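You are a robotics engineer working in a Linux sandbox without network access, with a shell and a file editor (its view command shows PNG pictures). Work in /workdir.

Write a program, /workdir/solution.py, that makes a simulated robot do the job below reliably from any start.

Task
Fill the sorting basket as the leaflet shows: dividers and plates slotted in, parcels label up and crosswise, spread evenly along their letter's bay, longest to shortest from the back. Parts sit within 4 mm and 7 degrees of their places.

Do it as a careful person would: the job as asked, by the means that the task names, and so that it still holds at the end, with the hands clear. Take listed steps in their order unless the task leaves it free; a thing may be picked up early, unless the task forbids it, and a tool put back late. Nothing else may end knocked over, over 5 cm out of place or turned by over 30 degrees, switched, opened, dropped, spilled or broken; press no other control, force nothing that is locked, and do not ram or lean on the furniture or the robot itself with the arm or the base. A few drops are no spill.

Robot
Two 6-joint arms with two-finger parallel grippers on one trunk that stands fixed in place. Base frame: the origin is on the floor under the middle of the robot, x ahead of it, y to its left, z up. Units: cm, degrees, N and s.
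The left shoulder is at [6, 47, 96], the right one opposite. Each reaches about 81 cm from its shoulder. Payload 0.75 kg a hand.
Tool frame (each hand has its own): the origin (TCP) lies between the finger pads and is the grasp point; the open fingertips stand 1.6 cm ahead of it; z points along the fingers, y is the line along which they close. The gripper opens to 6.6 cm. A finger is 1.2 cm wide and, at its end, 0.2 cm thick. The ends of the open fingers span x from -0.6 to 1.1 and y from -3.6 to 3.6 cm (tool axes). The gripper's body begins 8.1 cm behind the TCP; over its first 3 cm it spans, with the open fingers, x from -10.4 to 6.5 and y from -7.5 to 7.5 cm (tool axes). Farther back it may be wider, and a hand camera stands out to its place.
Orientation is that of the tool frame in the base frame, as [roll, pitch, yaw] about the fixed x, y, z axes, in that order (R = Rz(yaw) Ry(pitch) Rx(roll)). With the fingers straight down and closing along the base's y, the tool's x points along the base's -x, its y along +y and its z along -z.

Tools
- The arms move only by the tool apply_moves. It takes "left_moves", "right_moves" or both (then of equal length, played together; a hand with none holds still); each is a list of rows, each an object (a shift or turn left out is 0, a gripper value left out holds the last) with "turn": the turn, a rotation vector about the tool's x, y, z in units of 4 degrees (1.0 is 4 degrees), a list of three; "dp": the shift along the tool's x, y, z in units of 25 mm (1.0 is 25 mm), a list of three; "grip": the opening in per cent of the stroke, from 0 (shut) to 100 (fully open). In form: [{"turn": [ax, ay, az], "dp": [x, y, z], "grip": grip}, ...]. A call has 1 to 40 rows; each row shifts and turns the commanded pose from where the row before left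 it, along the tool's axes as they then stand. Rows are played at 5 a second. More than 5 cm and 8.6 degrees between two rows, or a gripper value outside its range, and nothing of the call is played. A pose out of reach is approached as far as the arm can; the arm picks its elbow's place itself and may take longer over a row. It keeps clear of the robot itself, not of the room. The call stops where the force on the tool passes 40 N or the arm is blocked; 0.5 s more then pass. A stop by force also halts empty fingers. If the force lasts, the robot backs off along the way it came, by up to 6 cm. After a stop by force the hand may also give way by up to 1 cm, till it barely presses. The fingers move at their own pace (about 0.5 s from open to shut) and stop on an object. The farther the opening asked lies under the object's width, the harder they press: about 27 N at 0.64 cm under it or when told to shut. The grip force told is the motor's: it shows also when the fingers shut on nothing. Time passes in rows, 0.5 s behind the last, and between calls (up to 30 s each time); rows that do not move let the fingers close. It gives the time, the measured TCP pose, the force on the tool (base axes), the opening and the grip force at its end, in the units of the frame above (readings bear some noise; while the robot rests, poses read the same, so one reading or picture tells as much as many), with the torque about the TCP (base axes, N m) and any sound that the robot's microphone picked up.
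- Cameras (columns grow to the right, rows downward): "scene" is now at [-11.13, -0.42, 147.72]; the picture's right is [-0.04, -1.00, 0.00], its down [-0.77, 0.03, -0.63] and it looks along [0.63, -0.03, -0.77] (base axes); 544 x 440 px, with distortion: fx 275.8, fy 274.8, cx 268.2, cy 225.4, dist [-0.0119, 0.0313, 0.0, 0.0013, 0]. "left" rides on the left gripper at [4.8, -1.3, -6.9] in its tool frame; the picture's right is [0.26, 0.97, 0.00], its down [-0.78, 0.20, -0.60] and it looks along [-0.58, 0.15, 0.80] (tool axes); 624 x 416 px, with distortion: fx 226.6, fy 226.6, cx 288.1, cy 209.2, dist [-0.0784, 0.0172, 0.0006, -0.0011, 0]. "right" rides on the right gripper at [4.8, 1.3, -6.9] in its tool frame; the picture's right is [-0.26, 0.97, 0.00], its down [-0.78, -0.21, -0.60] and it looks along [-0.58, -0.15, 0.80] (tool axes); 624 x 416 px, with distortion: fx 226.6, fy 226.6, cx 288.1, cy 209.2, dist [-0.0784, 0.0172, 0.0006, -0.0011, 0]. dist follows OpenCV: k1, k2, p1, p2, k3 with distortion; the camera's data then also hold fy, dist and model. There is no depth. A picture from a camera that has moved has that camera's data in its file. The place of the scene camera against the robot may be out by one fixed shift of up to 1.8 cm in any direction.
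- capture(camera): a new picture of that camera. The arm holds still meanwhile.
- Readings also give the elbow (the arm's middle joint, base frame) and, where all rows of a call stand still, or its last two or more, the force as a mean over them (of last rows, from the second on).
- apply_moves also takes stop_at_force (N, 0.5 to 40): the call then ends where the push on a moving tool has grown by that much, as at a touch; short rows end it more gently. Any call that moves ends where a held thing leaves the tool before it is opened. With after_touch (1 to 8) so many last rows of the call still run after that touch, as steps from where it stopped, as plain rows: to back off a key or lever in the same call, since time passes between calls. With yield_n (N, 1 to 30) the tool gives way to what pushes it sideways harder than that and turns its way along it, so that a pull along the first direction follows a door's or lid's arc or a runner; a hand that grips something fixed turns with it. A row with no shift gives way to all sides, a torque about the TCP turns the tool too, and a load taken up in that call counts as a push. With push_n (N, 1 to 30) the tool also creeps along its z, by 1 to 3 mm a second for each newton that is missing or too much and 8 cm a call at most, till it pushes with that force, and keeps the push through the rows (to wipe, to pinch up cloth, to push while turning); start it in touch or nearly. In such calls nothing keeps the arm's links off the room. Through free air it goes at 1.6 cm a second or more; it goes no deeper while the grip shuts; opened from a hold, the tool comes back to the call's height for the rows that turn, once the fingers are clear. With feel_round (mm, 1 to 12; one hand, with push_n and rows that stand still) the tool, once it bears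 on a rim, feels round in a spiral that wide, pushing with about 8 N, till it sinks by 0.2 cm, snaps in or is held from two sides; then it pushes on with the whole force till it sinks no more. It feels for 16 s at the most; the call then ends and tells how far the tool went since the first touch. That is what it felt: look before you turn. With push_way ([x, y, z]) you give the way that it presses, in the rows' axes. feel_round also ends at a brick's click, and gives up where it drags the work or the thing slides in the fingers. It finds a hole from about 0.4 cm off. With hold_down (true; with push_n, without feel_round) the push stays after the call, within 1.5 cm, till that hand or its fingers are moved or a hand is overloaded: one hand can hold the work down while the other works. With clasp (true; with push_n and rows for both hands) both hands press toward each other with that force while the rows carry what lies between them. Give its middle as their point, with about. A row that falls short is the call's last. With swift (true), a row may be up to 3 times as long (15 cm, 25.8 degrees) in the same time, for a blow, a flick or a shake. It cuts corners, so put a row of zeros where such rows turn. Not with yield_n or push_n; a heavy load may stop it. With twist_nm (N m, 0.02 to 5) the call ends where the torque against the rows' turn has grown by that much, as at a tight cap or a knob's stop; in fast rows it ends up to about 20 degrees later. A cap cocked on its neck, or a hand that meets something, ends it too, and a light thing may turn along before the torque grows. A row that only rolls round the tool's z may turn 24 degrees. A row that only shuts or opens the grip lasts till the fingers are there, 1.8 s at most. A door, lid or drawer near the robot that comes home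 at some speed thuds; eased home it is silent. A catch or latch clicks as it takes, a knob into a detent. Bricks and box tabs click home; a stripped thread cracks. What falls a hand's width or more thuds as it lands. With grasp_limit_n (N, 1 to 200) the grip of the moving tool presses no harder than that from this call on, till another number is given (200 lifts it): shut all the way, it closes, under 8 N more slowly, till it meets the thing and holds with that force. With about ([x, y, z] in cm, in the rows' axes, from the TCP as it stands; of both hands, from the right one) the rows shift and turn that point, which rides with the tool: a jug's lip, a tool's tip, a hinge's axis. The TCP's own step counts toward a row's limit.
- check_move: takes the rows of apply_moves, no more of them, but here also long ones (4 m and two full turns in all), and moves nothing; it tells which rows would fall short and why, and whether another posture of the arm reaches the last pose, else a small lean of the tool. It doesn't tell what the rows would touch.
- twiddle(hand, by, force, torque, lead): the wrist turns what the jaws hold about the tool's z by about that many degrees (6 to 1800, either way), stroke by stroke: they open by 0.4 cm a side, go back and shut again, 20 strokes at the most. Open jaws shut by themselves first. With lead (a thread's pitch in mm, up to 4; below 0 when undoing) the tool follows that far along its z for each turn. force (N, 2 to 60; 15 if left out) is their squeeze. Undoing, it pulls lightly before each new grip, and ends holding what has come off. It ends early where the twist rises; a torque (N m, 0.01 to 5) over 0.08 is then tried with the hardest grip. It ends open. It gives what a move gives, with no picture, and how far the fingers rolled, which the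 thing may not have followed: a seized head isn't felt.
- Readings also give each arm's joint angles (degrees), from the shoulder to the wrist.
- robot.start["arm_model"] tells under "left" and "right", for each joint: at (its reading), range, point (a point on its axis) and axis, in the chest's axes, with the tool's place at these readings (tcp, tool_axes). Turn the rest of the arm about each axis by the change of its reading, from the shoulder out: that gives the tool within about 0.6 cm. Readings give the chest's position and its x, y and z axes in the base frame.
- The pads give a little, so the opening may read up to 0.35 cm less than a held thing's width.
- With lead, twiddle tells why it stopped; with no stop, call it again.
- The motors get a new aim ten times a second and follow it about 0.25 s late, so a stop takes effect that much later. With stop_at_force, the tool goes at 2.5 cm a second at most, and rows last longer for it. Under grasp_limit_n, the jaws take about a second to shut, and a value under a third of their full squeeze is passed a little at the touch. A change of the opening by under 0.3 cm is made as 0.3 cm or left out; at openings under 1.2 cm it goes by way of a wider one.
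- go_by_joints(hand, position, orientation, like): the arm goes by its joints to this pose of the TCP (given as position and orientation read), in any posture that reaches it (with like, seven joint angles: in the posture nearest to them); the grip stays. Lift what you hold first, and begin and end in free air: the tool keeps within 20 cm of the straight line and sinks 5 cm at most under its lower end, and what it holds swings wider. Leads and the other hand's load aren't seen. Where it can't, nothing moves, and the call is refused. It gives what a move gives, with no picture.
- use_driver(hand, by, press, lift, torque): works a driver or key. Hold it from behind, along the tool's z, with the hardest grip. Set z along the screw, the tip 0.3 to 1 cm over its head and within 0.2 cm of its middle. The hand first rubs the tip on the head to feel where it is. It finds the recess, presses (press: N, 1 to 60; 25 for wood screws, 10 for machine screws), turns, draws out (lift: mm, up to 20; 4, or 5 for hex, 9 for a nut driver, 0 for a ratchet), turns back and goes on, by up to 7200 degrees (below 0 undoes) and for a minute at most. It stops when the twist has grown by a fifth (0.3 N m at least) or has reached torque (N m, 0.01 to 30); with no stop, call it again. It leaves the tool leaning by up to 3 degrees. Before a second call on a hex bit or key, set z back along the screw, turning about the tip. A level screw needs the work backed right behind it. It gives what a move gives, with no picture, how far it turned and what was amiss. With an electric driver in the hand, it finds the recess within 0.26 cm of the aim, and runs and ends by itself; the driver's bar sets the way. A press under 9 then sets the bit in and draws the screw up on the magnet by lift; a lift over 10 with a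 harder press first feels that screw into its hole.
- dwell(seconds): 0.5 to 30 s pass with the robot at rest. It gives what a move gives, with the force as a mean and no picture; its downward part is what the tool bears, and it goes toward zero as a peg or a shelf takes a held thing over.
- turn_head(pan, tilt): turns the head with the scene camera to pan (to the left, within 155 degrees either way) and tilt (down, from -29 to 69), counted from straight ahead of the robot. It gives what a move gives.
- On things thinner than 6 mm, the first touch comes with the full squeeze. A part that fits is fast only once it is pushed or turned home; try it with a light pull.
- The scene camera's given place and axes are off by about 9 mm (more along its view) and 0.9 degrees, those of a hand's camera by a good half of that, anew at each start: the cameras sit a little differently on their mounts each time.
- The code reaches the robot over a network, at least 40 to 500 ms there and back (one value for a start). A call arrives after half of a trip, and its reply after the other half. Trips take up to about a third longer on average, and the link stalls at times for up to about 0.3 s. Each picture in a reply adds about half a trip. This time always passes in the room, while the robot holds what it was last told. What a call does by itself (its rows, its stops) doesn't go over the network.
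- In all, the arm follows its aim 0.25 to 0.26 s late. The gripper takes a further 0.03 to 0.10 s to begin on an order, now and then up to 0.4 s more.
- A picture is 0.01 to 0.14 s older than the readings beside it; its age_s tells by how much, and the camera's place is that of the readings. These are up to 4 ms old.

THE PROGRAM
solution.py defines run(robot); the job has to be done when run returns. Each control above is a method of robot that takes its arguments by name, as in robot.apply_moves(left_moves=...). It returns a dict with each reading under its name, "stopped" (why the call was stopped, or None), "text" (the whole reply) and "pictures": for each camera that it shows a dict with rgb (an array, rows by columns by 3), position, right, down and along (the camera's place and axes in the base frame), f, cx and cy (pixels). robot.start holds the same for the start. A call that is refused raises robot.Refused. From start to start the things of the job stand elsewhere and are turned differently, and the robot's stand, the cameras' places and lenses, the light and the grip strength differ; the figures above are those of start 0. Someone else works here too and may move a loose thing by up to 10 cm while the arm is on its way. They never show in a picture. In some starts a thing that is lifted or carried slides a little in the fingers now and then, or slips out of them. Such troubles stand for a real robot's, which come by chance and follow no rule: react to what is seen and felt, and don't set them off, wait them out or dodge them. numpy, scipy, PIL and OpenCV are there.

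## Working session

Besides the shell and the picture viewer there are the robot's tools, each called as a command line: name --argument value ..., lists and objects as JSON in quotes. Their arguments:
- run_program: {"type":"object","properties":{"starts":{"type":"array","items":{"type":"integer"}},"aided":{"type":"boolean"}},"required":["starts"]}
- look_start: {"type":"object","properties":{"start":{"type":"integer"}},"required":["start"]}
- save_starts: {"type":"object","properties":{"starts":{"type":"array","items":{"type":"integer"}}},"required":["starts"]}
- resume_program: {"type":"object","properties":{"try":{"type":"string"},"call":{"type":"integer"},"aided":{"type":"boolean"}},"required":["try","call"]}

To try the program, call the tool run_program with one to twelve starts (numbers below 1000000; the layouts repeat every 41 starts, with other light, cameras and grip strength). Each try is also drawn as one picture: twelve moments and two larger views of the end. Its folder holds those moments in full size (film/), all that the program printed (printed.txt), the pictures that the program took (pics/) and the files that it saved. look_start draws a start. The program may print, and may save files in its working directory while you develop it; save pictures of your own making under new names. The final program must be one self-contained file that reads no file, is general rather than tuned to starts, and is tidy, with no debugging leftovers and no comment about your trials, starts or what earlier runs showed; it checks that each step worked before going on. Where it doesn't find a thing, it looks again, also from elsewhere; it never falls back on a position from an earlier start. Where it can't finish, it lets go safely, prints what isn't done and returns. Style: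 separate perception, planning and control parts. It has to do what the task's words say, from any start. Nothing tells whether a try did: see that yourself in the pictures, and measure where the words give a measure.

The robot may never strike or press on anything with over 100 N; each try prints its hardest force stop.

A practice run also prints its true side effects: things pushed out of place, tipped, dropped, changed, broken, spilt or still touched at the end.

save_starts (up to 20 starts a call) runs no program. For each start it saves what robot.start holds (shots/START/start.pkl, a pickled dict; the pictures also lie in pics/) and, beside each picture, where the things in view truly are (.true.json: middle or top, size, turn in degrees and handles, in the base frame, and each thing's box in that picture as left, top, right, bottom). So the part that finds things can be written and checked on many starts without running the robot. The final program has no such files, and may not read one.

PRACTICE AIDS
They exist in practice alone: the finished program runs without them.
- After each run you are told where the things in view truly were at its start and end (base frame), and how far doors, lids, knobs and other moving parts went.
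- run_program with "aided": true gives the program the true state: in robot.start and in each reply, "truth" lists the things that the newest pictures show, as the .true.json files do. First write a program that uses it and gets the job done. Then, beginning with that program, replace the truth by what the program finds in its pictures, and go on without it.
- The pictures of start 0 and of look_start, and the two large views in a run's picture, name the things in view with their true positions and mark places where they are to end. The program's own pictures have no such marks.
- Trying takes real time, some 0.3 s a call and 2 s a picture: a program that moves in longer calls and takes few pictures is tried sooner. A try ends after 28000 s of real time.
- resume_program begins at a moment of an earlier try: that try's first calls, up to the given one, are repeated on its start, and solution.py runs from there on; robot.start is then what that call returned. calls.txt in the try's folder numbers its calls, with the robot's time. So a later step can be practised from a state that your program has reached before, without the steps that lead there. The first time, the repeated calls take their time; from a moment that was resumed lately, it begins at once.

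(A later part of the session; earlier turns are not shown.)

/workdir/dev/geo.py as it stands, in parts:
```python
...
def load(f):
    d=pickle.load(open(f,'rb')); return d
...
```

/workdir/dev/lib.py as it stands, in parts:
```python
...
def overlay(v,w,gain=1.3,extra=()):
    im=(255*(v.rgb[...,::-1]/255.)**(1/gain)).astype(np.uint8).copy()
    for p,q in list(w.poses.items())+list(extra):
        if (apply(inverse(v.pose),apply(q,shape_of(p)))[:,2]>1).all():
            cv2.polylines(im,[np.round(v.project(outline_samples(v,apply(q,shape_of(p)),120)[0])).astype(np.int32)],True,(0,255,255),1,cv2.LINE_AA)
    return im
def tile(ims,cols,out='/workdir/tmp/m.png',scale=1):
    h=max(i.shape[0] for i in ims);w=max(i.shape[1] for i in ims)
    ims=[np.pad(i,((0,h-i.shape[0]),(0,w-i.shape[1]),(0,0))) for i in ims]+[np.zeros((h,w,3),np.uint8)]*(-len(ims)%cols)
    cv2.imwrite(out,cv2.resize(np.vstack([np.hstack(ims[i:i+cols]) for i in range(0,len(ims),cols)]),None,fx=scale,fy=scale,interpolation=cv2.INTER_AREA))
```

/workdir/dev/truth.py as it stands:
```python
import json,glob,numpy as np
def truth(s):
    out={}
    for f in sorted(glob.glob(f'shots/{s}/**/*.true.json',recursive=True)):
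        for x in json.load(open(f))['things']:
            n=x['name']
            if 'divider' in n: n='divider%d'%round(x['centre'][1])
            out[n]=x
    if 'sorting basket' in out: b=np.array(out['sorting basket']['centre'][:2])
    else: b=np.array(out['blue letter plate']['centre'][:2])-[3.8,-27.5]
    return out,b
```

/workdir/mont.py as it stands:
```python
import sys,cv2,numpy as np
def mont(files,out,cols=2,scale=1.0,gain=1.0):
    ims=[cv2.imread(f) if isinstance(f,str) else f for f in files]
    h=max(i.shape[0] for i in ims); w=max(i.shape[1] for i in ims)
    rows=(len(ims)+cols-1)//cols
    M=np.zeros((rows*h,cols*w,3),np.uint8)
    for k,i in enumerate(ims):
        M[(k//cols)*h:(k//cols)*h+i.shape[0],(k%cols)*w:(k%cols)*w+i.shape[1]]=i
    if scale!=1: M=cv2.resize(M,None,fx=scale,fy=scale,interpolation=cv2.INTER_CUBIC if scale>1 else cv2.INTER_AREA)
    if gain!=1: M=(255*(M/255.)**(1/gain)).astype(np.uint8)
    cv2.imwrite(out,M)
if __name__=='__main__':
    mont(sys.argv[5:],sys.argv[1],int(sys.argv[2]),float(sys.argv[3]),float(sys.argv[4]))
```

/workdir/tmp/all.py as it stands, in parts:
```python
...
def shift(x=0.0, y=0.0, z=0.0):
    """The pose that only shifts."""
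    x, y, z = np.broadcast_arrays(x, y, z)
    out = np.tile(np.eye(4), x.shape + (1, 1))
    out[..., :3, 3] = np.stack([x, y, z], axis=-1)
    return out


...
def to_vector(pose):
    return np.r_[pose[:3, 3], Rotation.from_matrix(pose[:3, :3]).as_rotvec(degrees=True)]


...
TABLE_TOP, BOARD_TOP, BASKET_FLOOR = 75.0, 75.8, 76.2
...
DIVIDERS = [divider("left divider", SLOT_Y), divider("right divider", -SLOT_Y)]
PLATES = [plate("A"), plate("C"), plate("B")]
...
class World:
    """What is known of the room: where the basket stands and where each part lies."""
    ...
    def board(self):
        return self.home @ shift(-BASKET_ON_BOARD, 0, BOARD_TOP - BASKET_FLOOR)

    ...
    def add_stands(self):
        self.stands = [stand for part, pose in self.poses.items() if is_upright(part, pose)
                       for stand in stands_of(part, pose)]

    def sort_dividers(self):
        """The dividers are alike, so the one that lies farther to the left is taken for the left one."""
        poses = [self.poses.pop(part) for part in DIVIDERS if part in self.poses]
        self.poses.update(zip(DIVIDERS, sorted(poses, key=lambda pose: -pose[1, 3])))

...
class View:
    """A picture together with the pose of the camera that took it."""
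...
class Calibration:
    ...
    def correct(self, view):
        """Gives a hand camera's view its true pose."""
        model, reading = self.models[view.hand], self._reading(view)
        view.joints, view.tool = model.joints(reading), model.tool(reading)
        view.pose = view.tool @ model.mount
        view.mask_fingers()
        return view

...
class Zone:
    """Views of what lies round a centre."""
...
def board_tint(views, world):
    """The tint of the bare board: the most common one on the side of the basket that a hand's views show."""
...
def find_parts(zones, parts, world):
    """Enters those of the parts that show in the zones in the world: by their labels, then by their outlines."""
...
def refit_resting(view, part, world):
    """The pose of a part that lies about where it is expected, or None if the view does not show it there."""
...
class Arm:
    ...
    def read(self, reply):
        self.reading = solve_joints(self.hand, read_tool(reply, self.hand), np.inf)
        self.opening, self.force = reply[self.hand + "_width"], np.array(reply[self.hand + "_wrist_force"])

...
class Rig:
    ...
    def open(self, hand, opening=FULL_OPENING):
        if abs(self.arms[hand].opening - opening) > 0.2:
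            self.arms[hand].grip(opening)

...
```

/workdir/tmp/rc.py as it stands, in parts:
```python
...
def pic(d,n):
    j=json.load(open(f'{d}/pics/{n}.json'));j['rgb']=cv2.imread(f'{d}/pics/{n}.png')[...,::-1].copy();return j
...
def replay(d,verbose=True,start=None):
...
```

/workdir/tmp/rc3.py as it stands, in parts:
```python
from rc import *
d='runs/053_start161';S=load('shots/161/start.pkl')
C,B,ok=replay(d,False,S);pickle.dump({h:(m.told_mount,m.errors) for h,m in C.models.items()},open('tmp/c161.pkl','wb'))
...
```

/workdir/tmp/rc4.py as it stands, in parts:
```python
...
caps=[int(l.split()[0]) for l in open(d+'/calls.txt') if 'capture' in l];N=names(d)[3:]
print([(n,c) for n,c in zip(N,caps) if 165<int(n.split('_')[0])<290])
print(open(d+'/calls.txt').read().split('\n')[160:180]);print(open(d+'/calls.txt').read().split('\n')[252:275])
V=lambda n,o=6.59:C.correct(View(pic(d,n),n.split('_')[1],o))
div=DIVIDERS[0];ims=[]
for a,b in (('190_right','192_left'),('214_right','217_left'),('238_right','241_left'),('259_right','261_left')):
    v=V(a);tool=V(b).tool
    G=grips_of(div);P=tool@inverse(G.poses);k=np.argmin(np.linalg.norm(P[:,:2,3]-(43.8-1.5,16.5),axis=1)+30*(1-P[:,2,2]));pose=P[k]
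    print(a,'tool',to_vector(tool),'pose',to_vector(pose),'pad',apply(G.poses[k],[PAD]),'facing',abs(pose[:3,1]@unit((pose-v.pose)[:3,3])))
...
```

```bash
cd /workdir && sed -n 120,262p runs/053_start161/calls.txt | cut -c1-150; cat dev/lib.py | head -80
```

```text
120 288.7 s apply_moves
121 290.3 s apply_moves
122 292.1 s apply_moves
123 293.9 s apply_moves
124 295.7 s apply_moves
125 297.9 s apply_moves
126 306.9 s apply_moves
127 310.1 s apply_moves
128 314.1 s apply_moves
129 314.2 s capture
130 314.4 s capture
131 315.4 s apply_moves
132 317.2 s apply_moves
133 318.1 s apply_moves
134 320.1 s apply_moves
135 321.1 s apply_moves
136 322.1 s apply_moves
137 323.9 s apply_moves
138 328.2 s apply_moves
139 333.1 s apply_moves
140 333.1 s capture
141 336.3 s apply_moves
142 336.4 s capture
143 338.1 s apply_moves
144 338.2 s capture
145 339.3 s apply_moves
146 340.1 s apply_moves
147 340.9 s apply_moves
148 341.7 s apply_moves
149 343.3 s apply_moves
150 344.1 s apply_moves
151 346.4 s apply_moves
152 347.2 s apply_moves
153 349.6 s apply_moves
154 350.6 s apply_moves
155 356.5 s apply_moves
156 356.6 s capture
157 363.0 s apply_moves
158 363.1 s capture
159 370.7 s apply_moves
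160 375.6 s apply_moves
161 375.7 s capture
162 380.8 s apply_moves
163 380.9 s capture
164 382.6 s apply_moves
165 383.4 s apply_moves
166 383.5 s capture
167 384.4 s apply_moves
168 385.2 s apply_moves
169 386.0 s apply_moves
170 386.8 s apply_moves
171 387.6 s apply_moves
172 388.4 s apply_moves
173 390.0 s apply_moves
174 390.8 s apply_moves
175 393.5 s apply_moves
176 394.3 s apply_moves
177 396.7 s apply_moves
178 402.6 s apply_moves
179 402.6 s capture
180 409.2 s apply_moves
181 409.3 s capture
182 416.7 s apply_moves
183 421.6 s apply_moves
184 421.7 s capture
185 426.8 s apply_moves
186 426.9 s capture
187 428.6 s apply_moves
188 429.4 s apply_moves
189 430.2 s apply_moves
190 431.0 s apply_moves
191 431.1 s capture
192 432.2 s apply_moves
193 433.1 s apply_moves
194 433.9 s apply_moves
195 434.6 s apply_moves
196 436.2 s apply_moves
197 437.0 s apply_moves
198 439.4 s apply_moves
199 440.2 s apply_moves
200 442.7 s apply_moves
201 448.5 s apply_moves
202 448.6 s capture
203 455.4 s apply_moves
204 455.5 s capture
205 464.1 s apply_moves
206 469.1 s apply_moves
207 469.2 s capture
208 474.3 s apply_moves
209 474.4 s capture
210 476.1 s apply_moves
211 476.9 s apply_moves
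212 477.7 s apply_moves
213 478.5 s apply_moves
214 478.6 s capture
215 479.5 s apply_moves
216 481.1 s apply_moves
217 481.9 s apply_moves
218 484.4 s apply_moves
219 485.2 s apply_moves
220 487.6 s apply_moves
221 493.5 s apply_moves
222 493.6 s capture
223 500.4 s apply_moves
224 500.4 s capture
225 507.9 s apply_moves
226 512.8 s apply_moves
227 512.9 s capture
228 518.0 s apply_moves
229 518.1 s capture
230 519.8 s apply_moves
231 520.6 s apply_moves
232 521.5 s apply_moves
233 522.3 s apply_moves
234 522.4 s capture
235 523.4 s apply_moves
236 524.1 s apply_moves
237 524.9 s apply_moves
238 525.7 s apply_moves
239 526.7 s apply_moves
240 527.5 s apply_moves
241 529.1 s apply_moves
242 529.9 s apply_moves
243 532.4 s apply_moves
244 533.2 s apply_moves
245 535.6 s apply_moves
246 541.5 s apply_moves
247 541.6 s capture
248 547.9 s apply_moves
249 548.0 s capture
250 548.9 s apply_moves
251 551.6 s apply_moves
252 556.8 s apply_moves
253 556.9 s capture
254 563.1 s apply_moves
255 563.2 s capture
256 564.1 s apply_moves
257 570.4 s apply_moves
258 570.5 s capture
259 576.8 s apply_moves
260 576.9 s capture
261 577.9 s apply_moves
262 584.1 s apply_moves
import glob,pickle,sys,time
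sys.path.insert(0,'/workdir');sys.path.insert(0,'/workdir/dev')
exec(compile(''.join(open(f).read() for f in sorted(glob.glob('/workdir/src/*.py'))),'/workdir/tmp/all.py','exec'))
open('/workdir/tmp/all.py','w').write(''.join(open(f).read() for f in sorted(glob.glob('/workdir/src/*.py'))))
np.set_printoptions(precision=2,suppress=True,linewidth=220)
from mont import mont
from truth import truth
def load(f): return pickle.load(open(f,'rb'))
exec(open('/workdir/dev/aid.py').read())
def views_of(d,tag=None):
    out=[]
    for f in sorted(glob.glob(d+'/v*.pkl')):
        r=load(f);r['n']=int(f[-7:-4])
        if tag is None or r['tag'].startswith(tag): out.append(r)
    return out
def cal_of(r):
    C=Calibration.__new__(Calibration);C.sightings=[];C.baskets=[];C.fingers={}
    C.models={h:ArmModel(h,r['told_mount'][h],e if e.ndim==2 else np.array([e[:6],0*e[:6],0*e[:6],e[6:]])) for h,e in r['errors'].items()}
    return C
def view_of(r,C=None):
    if r['cam']=='scene': return View(r['pic'])
    return (C or cal_of(r)).correct(View(r['pic'],r['cam'],r['opening'][r['cam']]))
def recal(d):
    """new-style calibration for an old run"""
    A=views_of(d);V=[r for r in A if r['tag']=='cal' and r['cam']!='scene'];last=A[len(V)+1];C=cal_of(last);C.new_basket_place(last['home'])
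    for r in V:
        s=sight_floor(view_of(r,C),last['home'],1.5)
        if s and s.lead>4: C.sightings.append((s,0))
    B=C._fit()
    for h in 2*HANDS: B=C.add_fingers(h)
    return C,B
def crop_overlay(v,shapes,centre,half=70,z=4,gain=1.4,lines=()):
    c=np.round(v.project(np.array([centre],float))[0]).astype(int)
    M=np.array([[z,0,(half-c[0])*z],[0,z,(half-c[1])*z]],float)
    im=cv2.warpAffine(v.rgb[...,::-1].copy(),M,(2*half*z,2*half*z),flags=cv2.INTER_CUBIC);im=(255*(im/255.)**(1/gain)).astype(np.uint8)
    for pts,col in shapes:
        p=v.project(outline_samples(v,pts,120)[0])@M[:,:2].T+M[:,2];cv2.polylines(im,[np.round(p).astype(np.int32)],True,col,1,cv2.LINE_AA)
    for pts,col in lines:
        for p in v.project(pts)@M[:,:2].T+M[:,2]: cv2.circle(im,tuple(np.round(p).astype(int)),1,col,-1)
    return im
PART={p.name:p for p in PARTS}
def held_of(r):
    for h in HANDS:
        if r['held'][h]: n,g,w=r['held'][h];return h,PART[n],r['tools'][h]@inverse(g)
def state(r):
    """view and world as they were at a saved picture"""
    v=view_of(r);w=World(r['home']);w.basket=r['basket'];w.poses={PART[n]:q for n,q in r['poses'].items()};w.stands=r['stands']
    if r['cam']!='scene': v.board_tint=r['tints'].get(r['cam'])
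    return v,w
def rec(d,n): return load('/workdir/runs/%s/v%03d.pkl'%(d,n))
def overlay(v,w,gain=1.3,extra=()):
    im=(255*(v.rgb[...,::-1]/255.)**(1/gain)).astype(np.uint8).copy()
    for p,q in list(w.poses.items())+list(extra):
        if (apply(inverse(v.pose),apply(q,shape_of(p)))[:,2]>1).all():
            cv2.polylines(im,[np.round(v.project(outline_samples(v,apply(q,shape_of(p)),120)[0])).astype(np.int32)],True,(0,255,255),1,cv2.LINE_AA)
    return im
def tile(ims,cols,out='/workdir/tmp/m.png',scale=1):
    h=max(i.shape[0] for i in ims);w=max(i.shape[1] for i in ims)
    ims=[np.pad(i,((0,h-i.shape[0]),(0,w-i.shape[1]),(0,0))) for i in ims]+[np.zeros((h,w,3),np.uint8)]*(-len(ims)%cols)
    cv2.imwrite(out,cv2.resize(np.vstack([np.hstack(ims[i:i+cols]) for i in range(0,len(ims),cols)]),None,fx=scale,fy=scale,interpolation=cv2.INTER_AREA))
```

```bash
cd /workdir && python3 - <<'E'
s=open('tmp/rc4.py').read()
s=s.replace("print([(n,c)","#print([(n,c)").replace("print(open(d+'/calls.txt')","#print(open(d+'/calls.txt')")
s=s.replace("div=DIVIDERS[0];ims=[]","""div=DIVIDERS[0];ims=[]
print(N[:45])
SV=[n for n in N if 48<=int(n.split('_')[0])<=60 and 'right' in n];print(SV)
tint=board_tint([V(n) for n in SV],World(shift(56.05,5.49,BASKET_FLOOR)));print(tint)""")
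s=s.replace("v=V(a);tool","v=V(a);v.board_tint=tint;tool")
open('tmp/rc4.py','w').write(s)
E
PYTHONPATH=dev:tmp:$PYTHONPATH python3 tmp/rc4.py; cat dev/e6.py | head -60; cat dev/mk.sh
```

```text
['005_left', '009_left', '013_left', '015_left', '019_left', '021_left', '025_left', '030_right', '034_right', '037_right', '039_right', '042_right', '045_right', '047_right', '050_right', '052_right', '055_right', '057_right', '059_right', '063_left', '065_left', '068_left', '070_left', '072_left', '074_left', '077_scene', '081_left', '085_right', '095_left', '096_right', '098_left', '099_right', '101_left', '102_right', '114_scene', '116_left', '118_left', '121_left', '123_left', '128_right', '130_right', '133_right', '135_right', '155_right', '156_left']
['050_right', '052_right', '055_right', '057_right', '059_right']
[ 0.08 -0.09  4.34]
190_right tool [  43.59   16.65   95.46  -10.8  -169.15   -0.88] pose [43.26 16.69 92.71 -0.05  0.53 -7.3 ] pad [[0.  0.  1.9]] facing 0.7819613961269919
  -> False
214_right tool [  43.78   16.71   95.39  -10.79 -169.3    -0.83] pose [41.48 17.   92.64 -0.08  0.37 -7.29] pad [[2.  0.  1.9]] facing 0.7763034776551022
  -> False
238_right tool [  44.12   16.88   95.38  -10.35 -169.29   -0.67] pose [41.82 17.15 92.63 -0.16  0.42 -6.98] pad [[2.  0.  1.9]] facing 0.7675486510824138
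  -> False
259_right tool [  44.07   16.67   95.52  -11.08 -169.73   -0.3 ] pose [41.79 16.95 92.76 -0.45 -0.07 -7.43] pad [[2.  0.  1.9]] facing 0.7745055902260857
  -> False
def run(robot):
    h='left';a=Arm(robot,h);s=1;D=[]
    T=shift(42,15,102)@turn('y',-15)@turn('z',90)@DOWN;q=solve_joints(h,T);p,o=T[:3,3],Rotation.from_matrix(T[:3,:3]).as_euler('xyz',degrees=True)
    a._read(robot.go_by_joints(hand=h,position=p.tolist(),orientation=o.tolist(),like=np.insert(q,2,0).tolist()));a.command=q.copy()
    for st in (np.array([.1,0,0,0,0,0]),np.array([0,0,0,0,.15,0]),np.array([0,.15,0,0,0,0]),np.array([.1,-.15,.15,.15,-.15,.15])):
        for i in range(40):
            a._send((a.command+st*(1 if i<20 else -1))[None]);D.append((a.command-q,a.reading-q,np.delete(a.reply[h+'_joint angles'],2)-q,a.reply[h+'_wrist_force']))
    pickle.dump(D,open('D.pkl','wb'))
#!/bin/bash
cd /workdir; cat src/*.py dev/harness.py dev/aid.py dev/hooks.py dev/$1.py > solution.py; python3 -m py_compile solution.py
```

View /workdir/tmp/m.png

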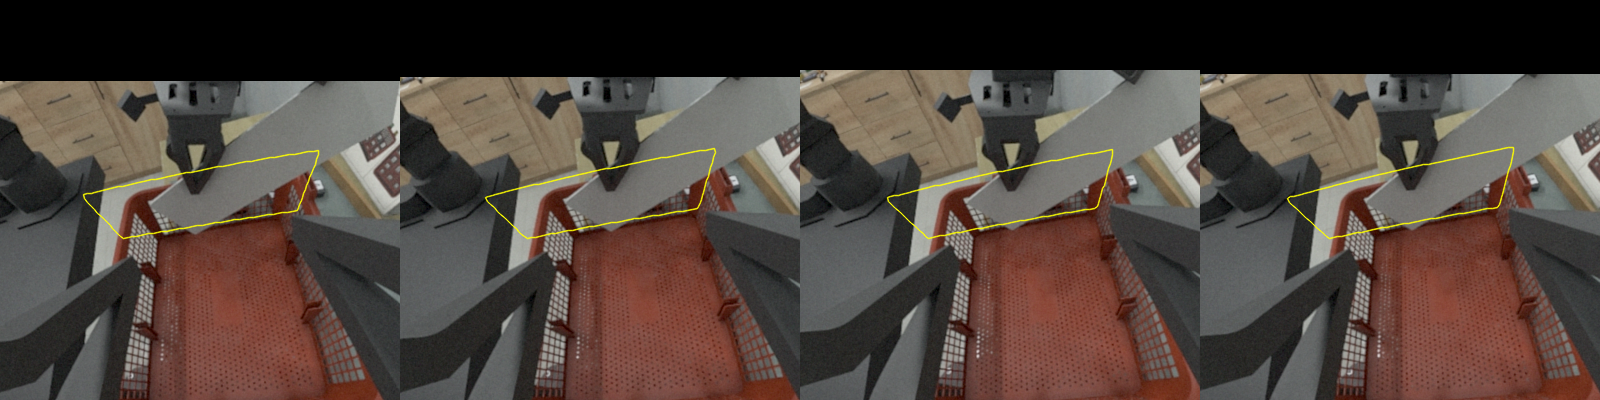

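```bash
cd /workdir && cat tmp/mt.py; ls runs/053_start161/pics | grep png | sort -n | sed -n 38,62p | tr '\n' ' '; python3 - <<'E'
import cv2,numpy as np
d='/workdir/runs/053_start161/pics/'
import glob
N=sorted([f.split('/')[-1][:-4] for f in glob.glob(d+'*.png')],key=lambda n:int(n.split('_')[0]))
sel=[n for n in N if 133<=int(n.split('_')[0])<=175]
print(sel)
ims=[]
for n in sel[:9]:
    im=cv2.resize(cv2.imread(d+n+'.png'),(624,416));cv2.putText(im,n,(5,20),0,.7,(0,255,255),2);ims.append(im)
while len(ims)%3: ims.append(np.zeros_like(ims[0]))
cv2.imwrite('/workdir/tmp/m.png',np.vstack([np.hstack(ims[i:i+3]) for i in range(0,len(ims),3)]))
E
```

```text
import sys,cv2,numpy as np
ts=[]
for a in sys.argv[1:]:
    d,n=a.split(':');im=cv2.resize(cv2.imread(f'runs/{d}/pics/{n}.png'),(624,416));cv2.putText(im,a,(5,20),0,.6,(0,255,255),2);ts.append(im)
while len(ts)%3: ts.append(0*ts[0])
cv2.imwrite('tmp/m.png',np.vstack([np.hstack(ts[i:i+3]) for i in range(0,len(ts),3)]))
114_scene.png 116_left.png 118_left.png 121_left.png 123_left.png 128_right.png 130_right.png 133_right.png 135_right.png 155_right.png 156_left.png 167_left.png 169_left.png 171_left.png 184_scene.png 186_left.png 190_right.png 192_left.png 195_left.png 209_scene.png 211_left.png 214_right.png 217_left.png 222_left.png 233_scene.png ['133_right', '135_right', '155_right', '156_left', '167_left', '169_left', '171_left']
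```

View /workdir/tmp/m.png

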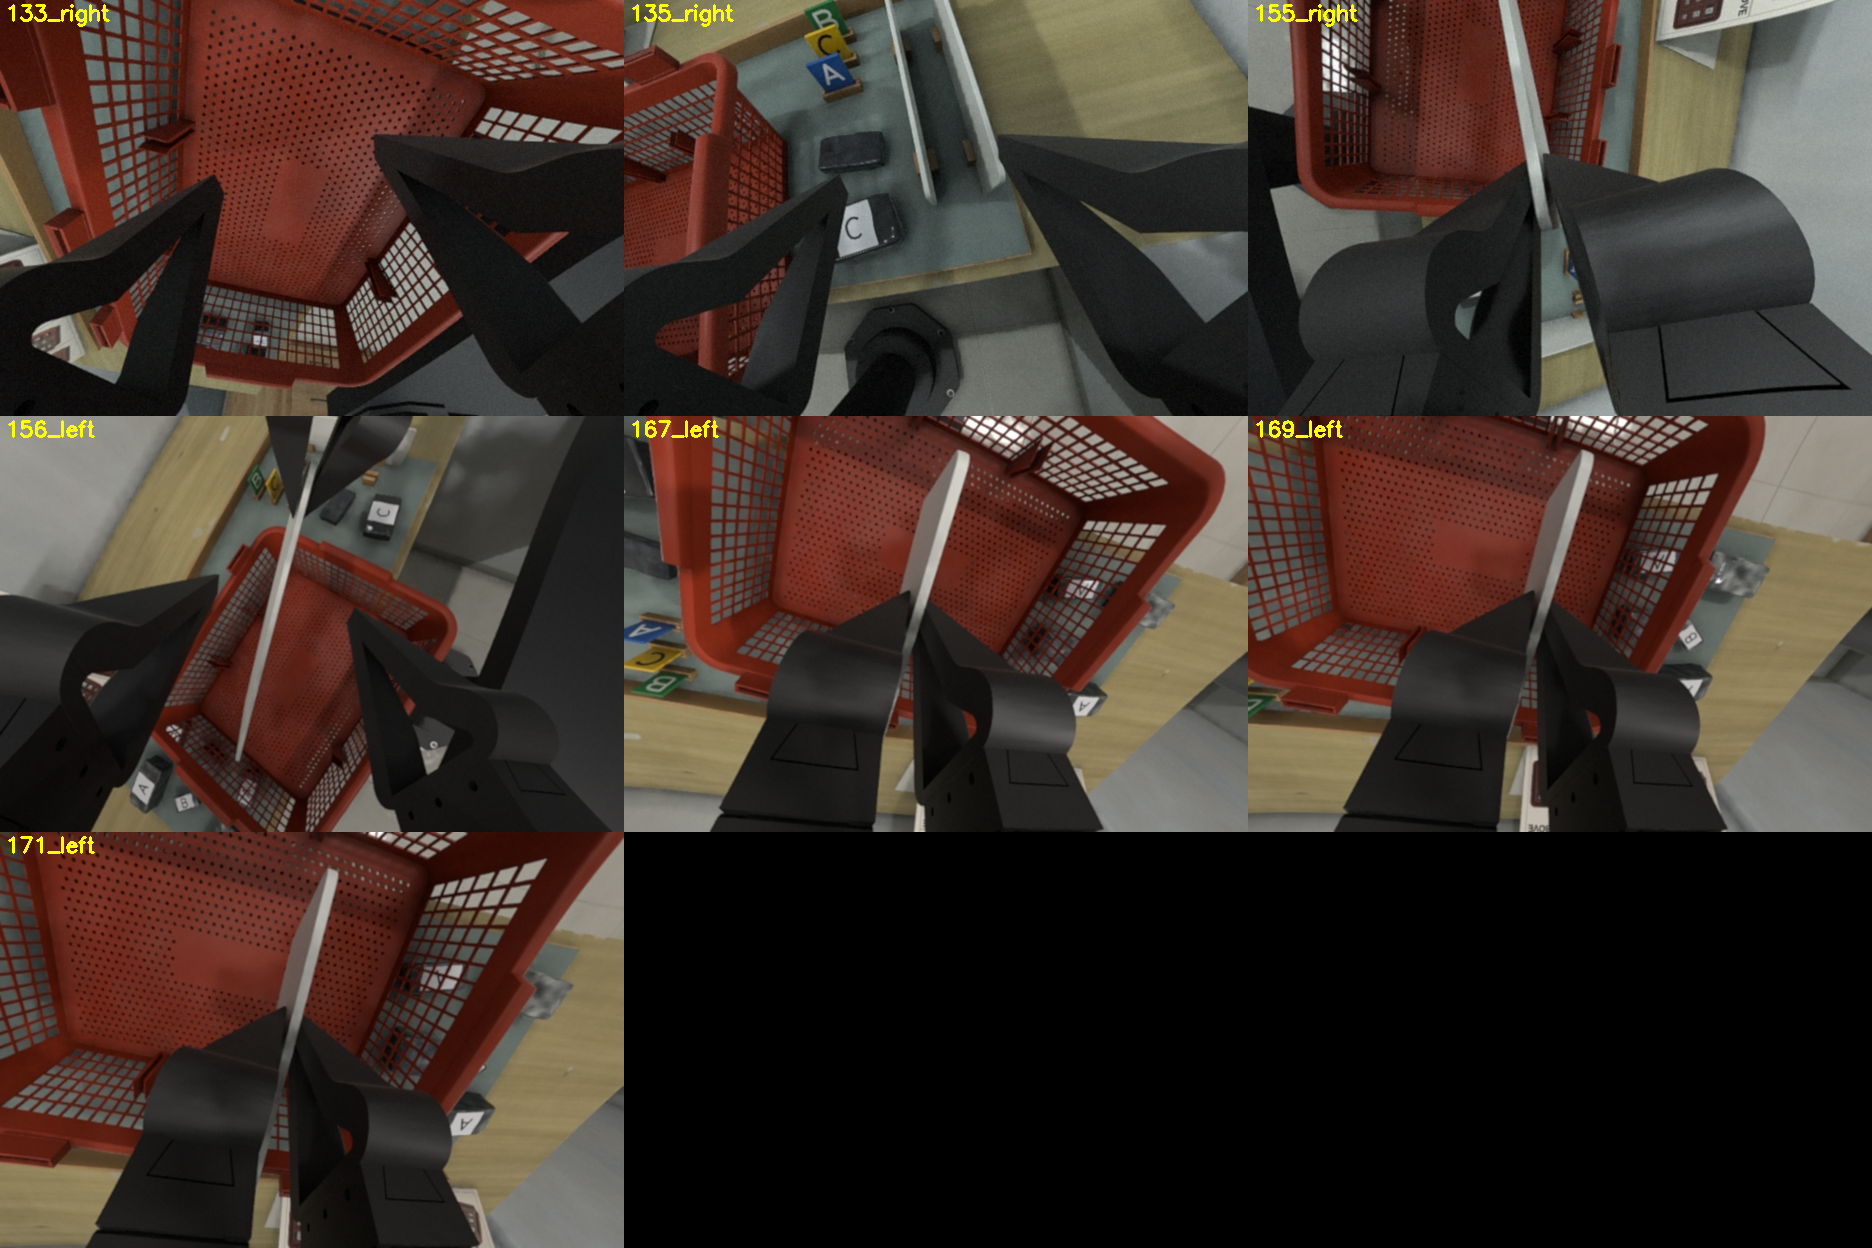

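```bash
cd /workdir && sed -n 246,364p src/44_parts.py && grep -n "divider" src/52_grips.py src/30_kit.py src/35_world.py src/54_basket_plans.py && cat dev/truth.py | head -40
```

```text
    pose = pose if lead > 0 or pose[2, 2] > 0.9 else pose @ FLIPS[2]
    return pose if pose[:3, 1] @ (1, 0, -1) > 0 else pose @ FLIPS[1]


def fit_shape(views, part, pose, relief, doubt=ON_LEVEL):
    """Moves a part at rest until its outline matches the views in which most of it shows."""
    foot = pose[2, 3] - abs(pose[2, :3]) @ part.size / 2
    slotted = is_upright(part, pose) and doubt != ANYHOW
    level = foot + (2.1 if slotted else 6.0 if part.kind == "plate" else 0.7)  # a fallen plate may lie on other things
    outline = apply(pose, box_edges(-part.size / 2, part.size / 2, 1.0))
    shows = [sample(view.free, view.project(outline)).mean() / pixel_size(view, pose) for view in views]
    views = [views[k].down_to(level, relief) for k in np.argsort(shows)[::-1][:3] if shows[k] >= 0.5 * max(shows)]
    evidences = [likeness(view, part) for view in views]
    if part.kind == "divider":  # its outline tells nothing where it merges with its neighbour or with the wall
        views = [view.without(cv2.erode(each, np.ones((11, 11))) > 0.5) for view, each in zip(views, evidences)]
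    return fit_outline(views, evidences, shape_of(part), pose, doubt, reaches=(0.9, 0.6, 0.45, 0.45, 0.45),
                       count=120 if part.kind == "divider" else 60, lowest=level if slotted else 0.0)


def fit_level_label(view, parcel, pose, doubt=ON_LEVEL, loose=AT_A_SLANT, frame=np.eye(4)):
    """Fits a label within the doubt, unless the looser doubt lets it tilt and so explains it clearly better."""
    level = fit_label(view, parcel, pose, doubt, frame)
    if not 0.35 < level.score < 0.93:
        return level
    tilted = fit_label(view, parcel, level.pose, loose, frame)
    return tilted if tilted.score > level.score + 0.035 else level


def find_labelled(zone, parcels, world):
    """The poses of those parcels whose labels show in a zone. Level ones are picked out first."""
    spots, found = [], {}
    for parcel, view in itertools.product(parcels, zone.views):
        level = shift(*zone.centre[:2], BOARD_TOP + parcel.size[2] / 2)
        for score, pose in spot_labels(view, parcel, level, zone.radius, range(0, 360, 15), most=3):
            ray = pose[:3, 3] - view.pose[:3, 3]
            pose = shift(*(ray / ray[2] * (world.ground(pose[:3, 3]) - BOARD_TOP))) @ pose
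            if score > 0.68 and world.on_table(pose[:3, 3]) and world.is_free(pose[:3, 3], without=parcels):
                spots += [(parcel, view, each) for each in pose @ FLIPS[:2]]

    def is_open(parcel, view, pose):
        label, *taken = [view.project(apply(at, [(0, 0, each.size[2] / 2)]))[0]
                         for each, at in [(parcel, pose), *found.items()]]
        return parcel not in found and all(np.hypot(*(label - each)) * pixel_size(view, pose) > 2.0 for each in taken)

    for doubt, least in ((ON_LEVEL, LABEL_MATCH + 0.03), (AT_A_SLANT, LABEL_MATCH)):
        fits = [(parcel, view, fit_label(view, parcel, pose, doubt)) for parcel, view, pose in spots
                if is_open(parcel, view, pose)]
        options = [(fit.score - 0.1 * (1 - fit.seen) - 0.3 * pixel_size(view, fit.pose), parcel, view, fit.pose)
                   for parcel, view, fit in fits if fit.score > least and fit.seen > 0.6]
        for _, parcel, view, pose in sorted(options, key=lambda option: -option[0]):
            if is_open(parcel, view, pose):
                found[parcel] = pose
    return found


def looks_right(views, part, pose):
    """Whether there is more to a part than an outline: a divider has its colour throughout, and a parcel is dark."""
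    x, z = grid(np.linspace(-0.42, 0.42, 15), (0.0, 0.2, 0.38))
    points = apply(pose, np.column_stack([x, 0 * x, z]) * part.size)
    seen = [(view, view.project(points)[sample(view.free, view.project(points)) > 0.99]) for view in views]
    if part.kind == "parcel":
        bright = np.concatenate([sample(tints(view)[..., 2], pixels) - view.board_tint[2] for view, pixels in seen])
        return (bright > 0.4).sum() <= 0.65 * len(bright)
    values = np.concatenate([sample(likeness(view, part), pixels) for view, pixels in seen])
    return part.kind == "plate" or values.sum() > 0.9 * len(values)


def shape_guesses(zone, bare, part, world):
    """Poses near which the part may lie in a zone, each with its doubt and with how unusual that way to lie is."""
    lies = {"parcel": [turn("x", 180), turn("x", 90), turn("y", 90)], "plate": [np.eye(4), turn("x", 90)],
            "divider": [np.eye(4)]}[part.kind]
    for rank, lie in enumerate(lies):
        for pose in spot_shapes(bare, part, lie, world, most=5 if part.kind == "divider" else 3):
            yield pose, ON_LEVEL, 0.1 * min(rank, 1)
    if part.kind == "plate" and part in world.last_seen:
        for pose in spot_fallen_plate(zone, part, most=4):
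            yield pose, ANYHOW, 0.12
    if part.kind == "divider" and part in world.last_seen:
        for pose in spot_fallen_divider(bare, part):
            yield pose, ANYHOW, 0.12 - 0.06 * pose[2, 2]


def shape_options(zone, parts, world):
    """Where in a zone these parts may lie, judged by their outlines: each as a merit, a part and a pose."""
    relief, options = Relief(world), []
    bare = Zone([view.down_to(BASKET_FLOOR + 0.6, relief) for view in zone.views], zone.centre, zone.radius)
    for part in parts:
        for pose, doubt, oddness in shape_guesses(zone, bare, part, world):
            fit = fit_shape(zone.views, part, pose, relief, doubt)
            if part.kind == "divider" and doubt == ON_LEVEL:
                slid = slid_lengthwise(bare.views, part, fit.pose)
                fit = fit if alike(slid, fit.pose, 1.3, 1.0) else fit_shape(zone.views, part, slid, relief, doubt)
            score, seen = LEAST_MATCH[part.kind]
            matches = fit.score > score and fit.seen > seen and looks_right(bare.views, part, fit.pose)
            beneath = PLATES + PARCELS if part.kind == "divider" and doubt == ANYHOW else ()
            if matches and world.is_free(fit.pose[:3, 3], without=beneath):
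                options.append((fit.score + 0.2 * fit.seen - oddness, part, fit.pose))
    return options


def find_parts(zones, parts, world):
    """Enters those of the parts that show in the zones in the world: by their labels, then by their outlines."""
    for zone in zones:
        nearby = [parcel for parcel in PARCELS if (zone.has(world.poses[parcel], 5.0) if parcel in world.poses
                                                   else parcel in parts)]
        world.poses.update(find_labelled(zone, nearby, world))
    for kind in (PLATES, DIVIDERS, PARCELS):
        options = {}
        while missing := [part for part in kind if part in parts and part not in world.poses]:
            options.update({zone: shape_options(zone, missing, world) for zone in zones if zone not in options})
            ranked = [(*option, zone) for zone in zones for option in options[zone] if option[1] in missing]
            if not ranked:
                break
            _, part, pose, zone = max(ranked, key=lambda option: option[0])
            if part.kind != "parcel":
                pose = letter_up(zone.views, pose) if part.letter else turned_like(pose, world.target(part))
            world.settle(part, pose)
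            del options[zone]

src/52_grips.py:40:    elif part.kind == "divider":
src/52_grips.py:70:def scooping_grips(divider):
src/52_grips.py:71:    """Grips on a long edge of a toppled divider with fingers that slant to its face, and the same once they shut."""
src/52_grips.py:79:        edge = FLIPS[flip] @ shift(x, 0, divider.size[2] / 2) @ turn("x", angle) @ shift(y=-gap / 2)
src/52_grips.py:81:        return Grips(poses, abs(gap) + divider.size[1] * cosine, costs)
src/52_grips.py:107:    straight = {"parcel": 2.0, "plate": 4.0, "divider": 8.0}[load.kind] if load else 3.0
src/30_kit.py:15:DIVIDER_FOOT = 0.915  # the length of a divider's lower edge, as a share of its upper one
src/30_kit.py:17:SLOT_DEPTH = {"parcel": 0.0, "plate": POCKET_TOP - POCKET_FLOOR, "divider": RIB_TOP}
src/30_kit.py:18:SLOT_TURN = {"parcel": 180.0, "plate": 5.0, "divider": 1.0}  # a part that is turned farther has an end out of its slot
src/30_kit.py:40:def divider(name, y):
src/30_kit.py:41:    return Part(name, "divider", np.array([27.2, 0.4, 7.8]), flat_pose(0, y, 3.9, 0))
src/30_kit.py:55:DIVIDERS = [divider("left divider", SLOT_Y), divider("right divider", -SLOT_Y)]
src/30_kit.py:74:    """Of the two ways round in which a divider or a plate looks the same, the one that is nearer to a model."""
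src/30_kit.py:79:    """Whether this is a divider or a plate that stands on its edge."""
src/30_kit.py:84:    """Whether this is a divider that leans or lies."""
src/30_kit.py:85:    return part.kind == "divider" and pose[2, 2] < 0.99
src/30_kit.py:129:    if part.kind == "divider":
src/30_kit.py:139:    """The wooden blocks that hold a divider or a plate at first, each as a pose and half its size."""
src/30_kit.py:140:    places, half = ((-8.0, 8.0), (1.5, 1.2, 0.85)) if part.kind == "divider" else ((0.0,), (2.6, 0.8, 0.6))
src/35_world.py:32:        """Enters a measured pose. A slot holds a divider or a plate more exactly than pictures can tell."""
src/35_world.py:35:        if part.kind == "divider" and self.in_basket(pose) and abs(local[0, 0]) > 0.95:  # it is as long as the basket
src/35_world.py:44:    def sort_dividers(self):
src/35_world.py:45:        """The dividers are alike, so the one that lies farther to the left is taken for the left one."""
src/54_basket_plans.py:7:FARTHEST_SLIDE = {"divider": 15.0, "plate": 17.0, "parcel": 15.0}
src/54_basket_plans.py:8:# How high over its place or slot a part is lined up. A divider may have sunk in the fingers unseen.
src/54_basket_plans.py:9:HOVER = {"divider": 1.7, "plate": 0.5, "parcel": 0.5}
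src/54_basket_plans.py:62:    """The way of a divider or a plate into its slot.
import json,glob,numpy as np
def truth(s):
    out={}
    for f in sorted(glob.glob(f'shots/{s}/**/*.true.json',recursive=True)):
        for x in json.load(open(f))['things']:
            n=x['name']
            if 'divider' in n: n='divider%d'%round(x['centre'][1])
            out[n]=x
    if 'sorting basket' in out: b=np.array(out['sorting basket']['centre'][:2])
    else: b=np.array(out['blue letter plate']['centre'][:2])-[3.8,-27.5]
    return out,b
```

```bash
cd /workdir && cat > tmp/rc5.py <<'E'
from rc import *
d='runs/053_start161'
C,B,ok=replay(d,False,load('shots/161/start.pkl'))
print(to_vector(B),ok)
V=lambda n,o=6.59:C.correct(View(pic(d,n),n.split('_')[1],o))
w=World(B);w.home=B
views=[V(n) for n in ['050_right', '052_right', '055_right', '057_right', '059_right']]
tint=board_tint(views,w)
for v in views: v.board_tint=tint
zone=Zone(views,(w.board@shift(0,-34))[:3,3],26.0)
find_parts([zone],DIVIDERS+PLATES,w)
for p,q in w.poses.items(): print(p.name,to_vector(q))
for f in glob.glob('shots/161/pics/*scene*.true.json')+glob.glob('shots/161/*scene*.true.json'):
    for t in (json.load(open(f)) if isinstance(json.load(open(f)),list) else json.load(open(f)).get('things',[])):
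        if 'divid' in str(t.get('name')) or 'basket' in str(t.get('name')): print(t)
w.add_stands();w.sort_dividers()
v=V('135_right');v.board_tint=tint
print('tool',to_vector(v.tool))
for p in DIVIDERS:
    r=refit_resting(v,p,w);print(p.name,r is not None and to_vector(r))
tile([overlay(x,w) for x in views+[v]],3)
E
PYTHONPATH=dev:tmp:$PYTHONPATH python3 tmp/rc5.py
```

```text
[56.05  5.49 76.2   0.    0.   -0.2 ] [True, True, True, True]
plate C [ 64.2  -22.09  78.55   0.02  -0.02 -89.56]
plate B [ 68.8  -22.08  78.55  -0.01   0.01 -89.42]
plate A [ 59.75 -22.    78.55   0.     0.01 -89.91]
left divider [ 47.37 -30.36  79.73   0.01  -0.    -0.51]
right divider [ 54.68 -35.7   79.68   0.04   0.03  -0.28]
{'name': 'basket divider', 'centre': [55.0, -30.0, 79.7], 'size': [0.4, 27.2, 7.8], 'yaw': -90.0, 'tilt': 0, 'foot_top_z': [75.8, 83.6], 'box': [363, 159, 384, 228]}
{'name': 'basket divider', 'centre': [55.0, -35.2, 79.7], 'size': [0.4, 27.2, 7.8], 'yaw': -90.0, 'tilt': 0, 'foot_top_z': [75.8, 83.6], 'box': [377, 159, 402, 229]}
{'name': 'sorting basket', 'centre': [56.2, 6.0, 82.2], 'size': [39.4, 31.4, 12.8], 'yaw': -90.0, 'tilt': 0, 'foot_top_z': [75.8, 88.6], 'box': [201, 137, 330, 223]}
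tool [ 39.11 -30.69  90.8  163.06  -1.06  75.27]
left divider [ 47.37 -30.34  79.73   0.01  -0.     0.01]
right divider [ 54.67 -35.87  79.68   0.05   0.03  -0.31]
```

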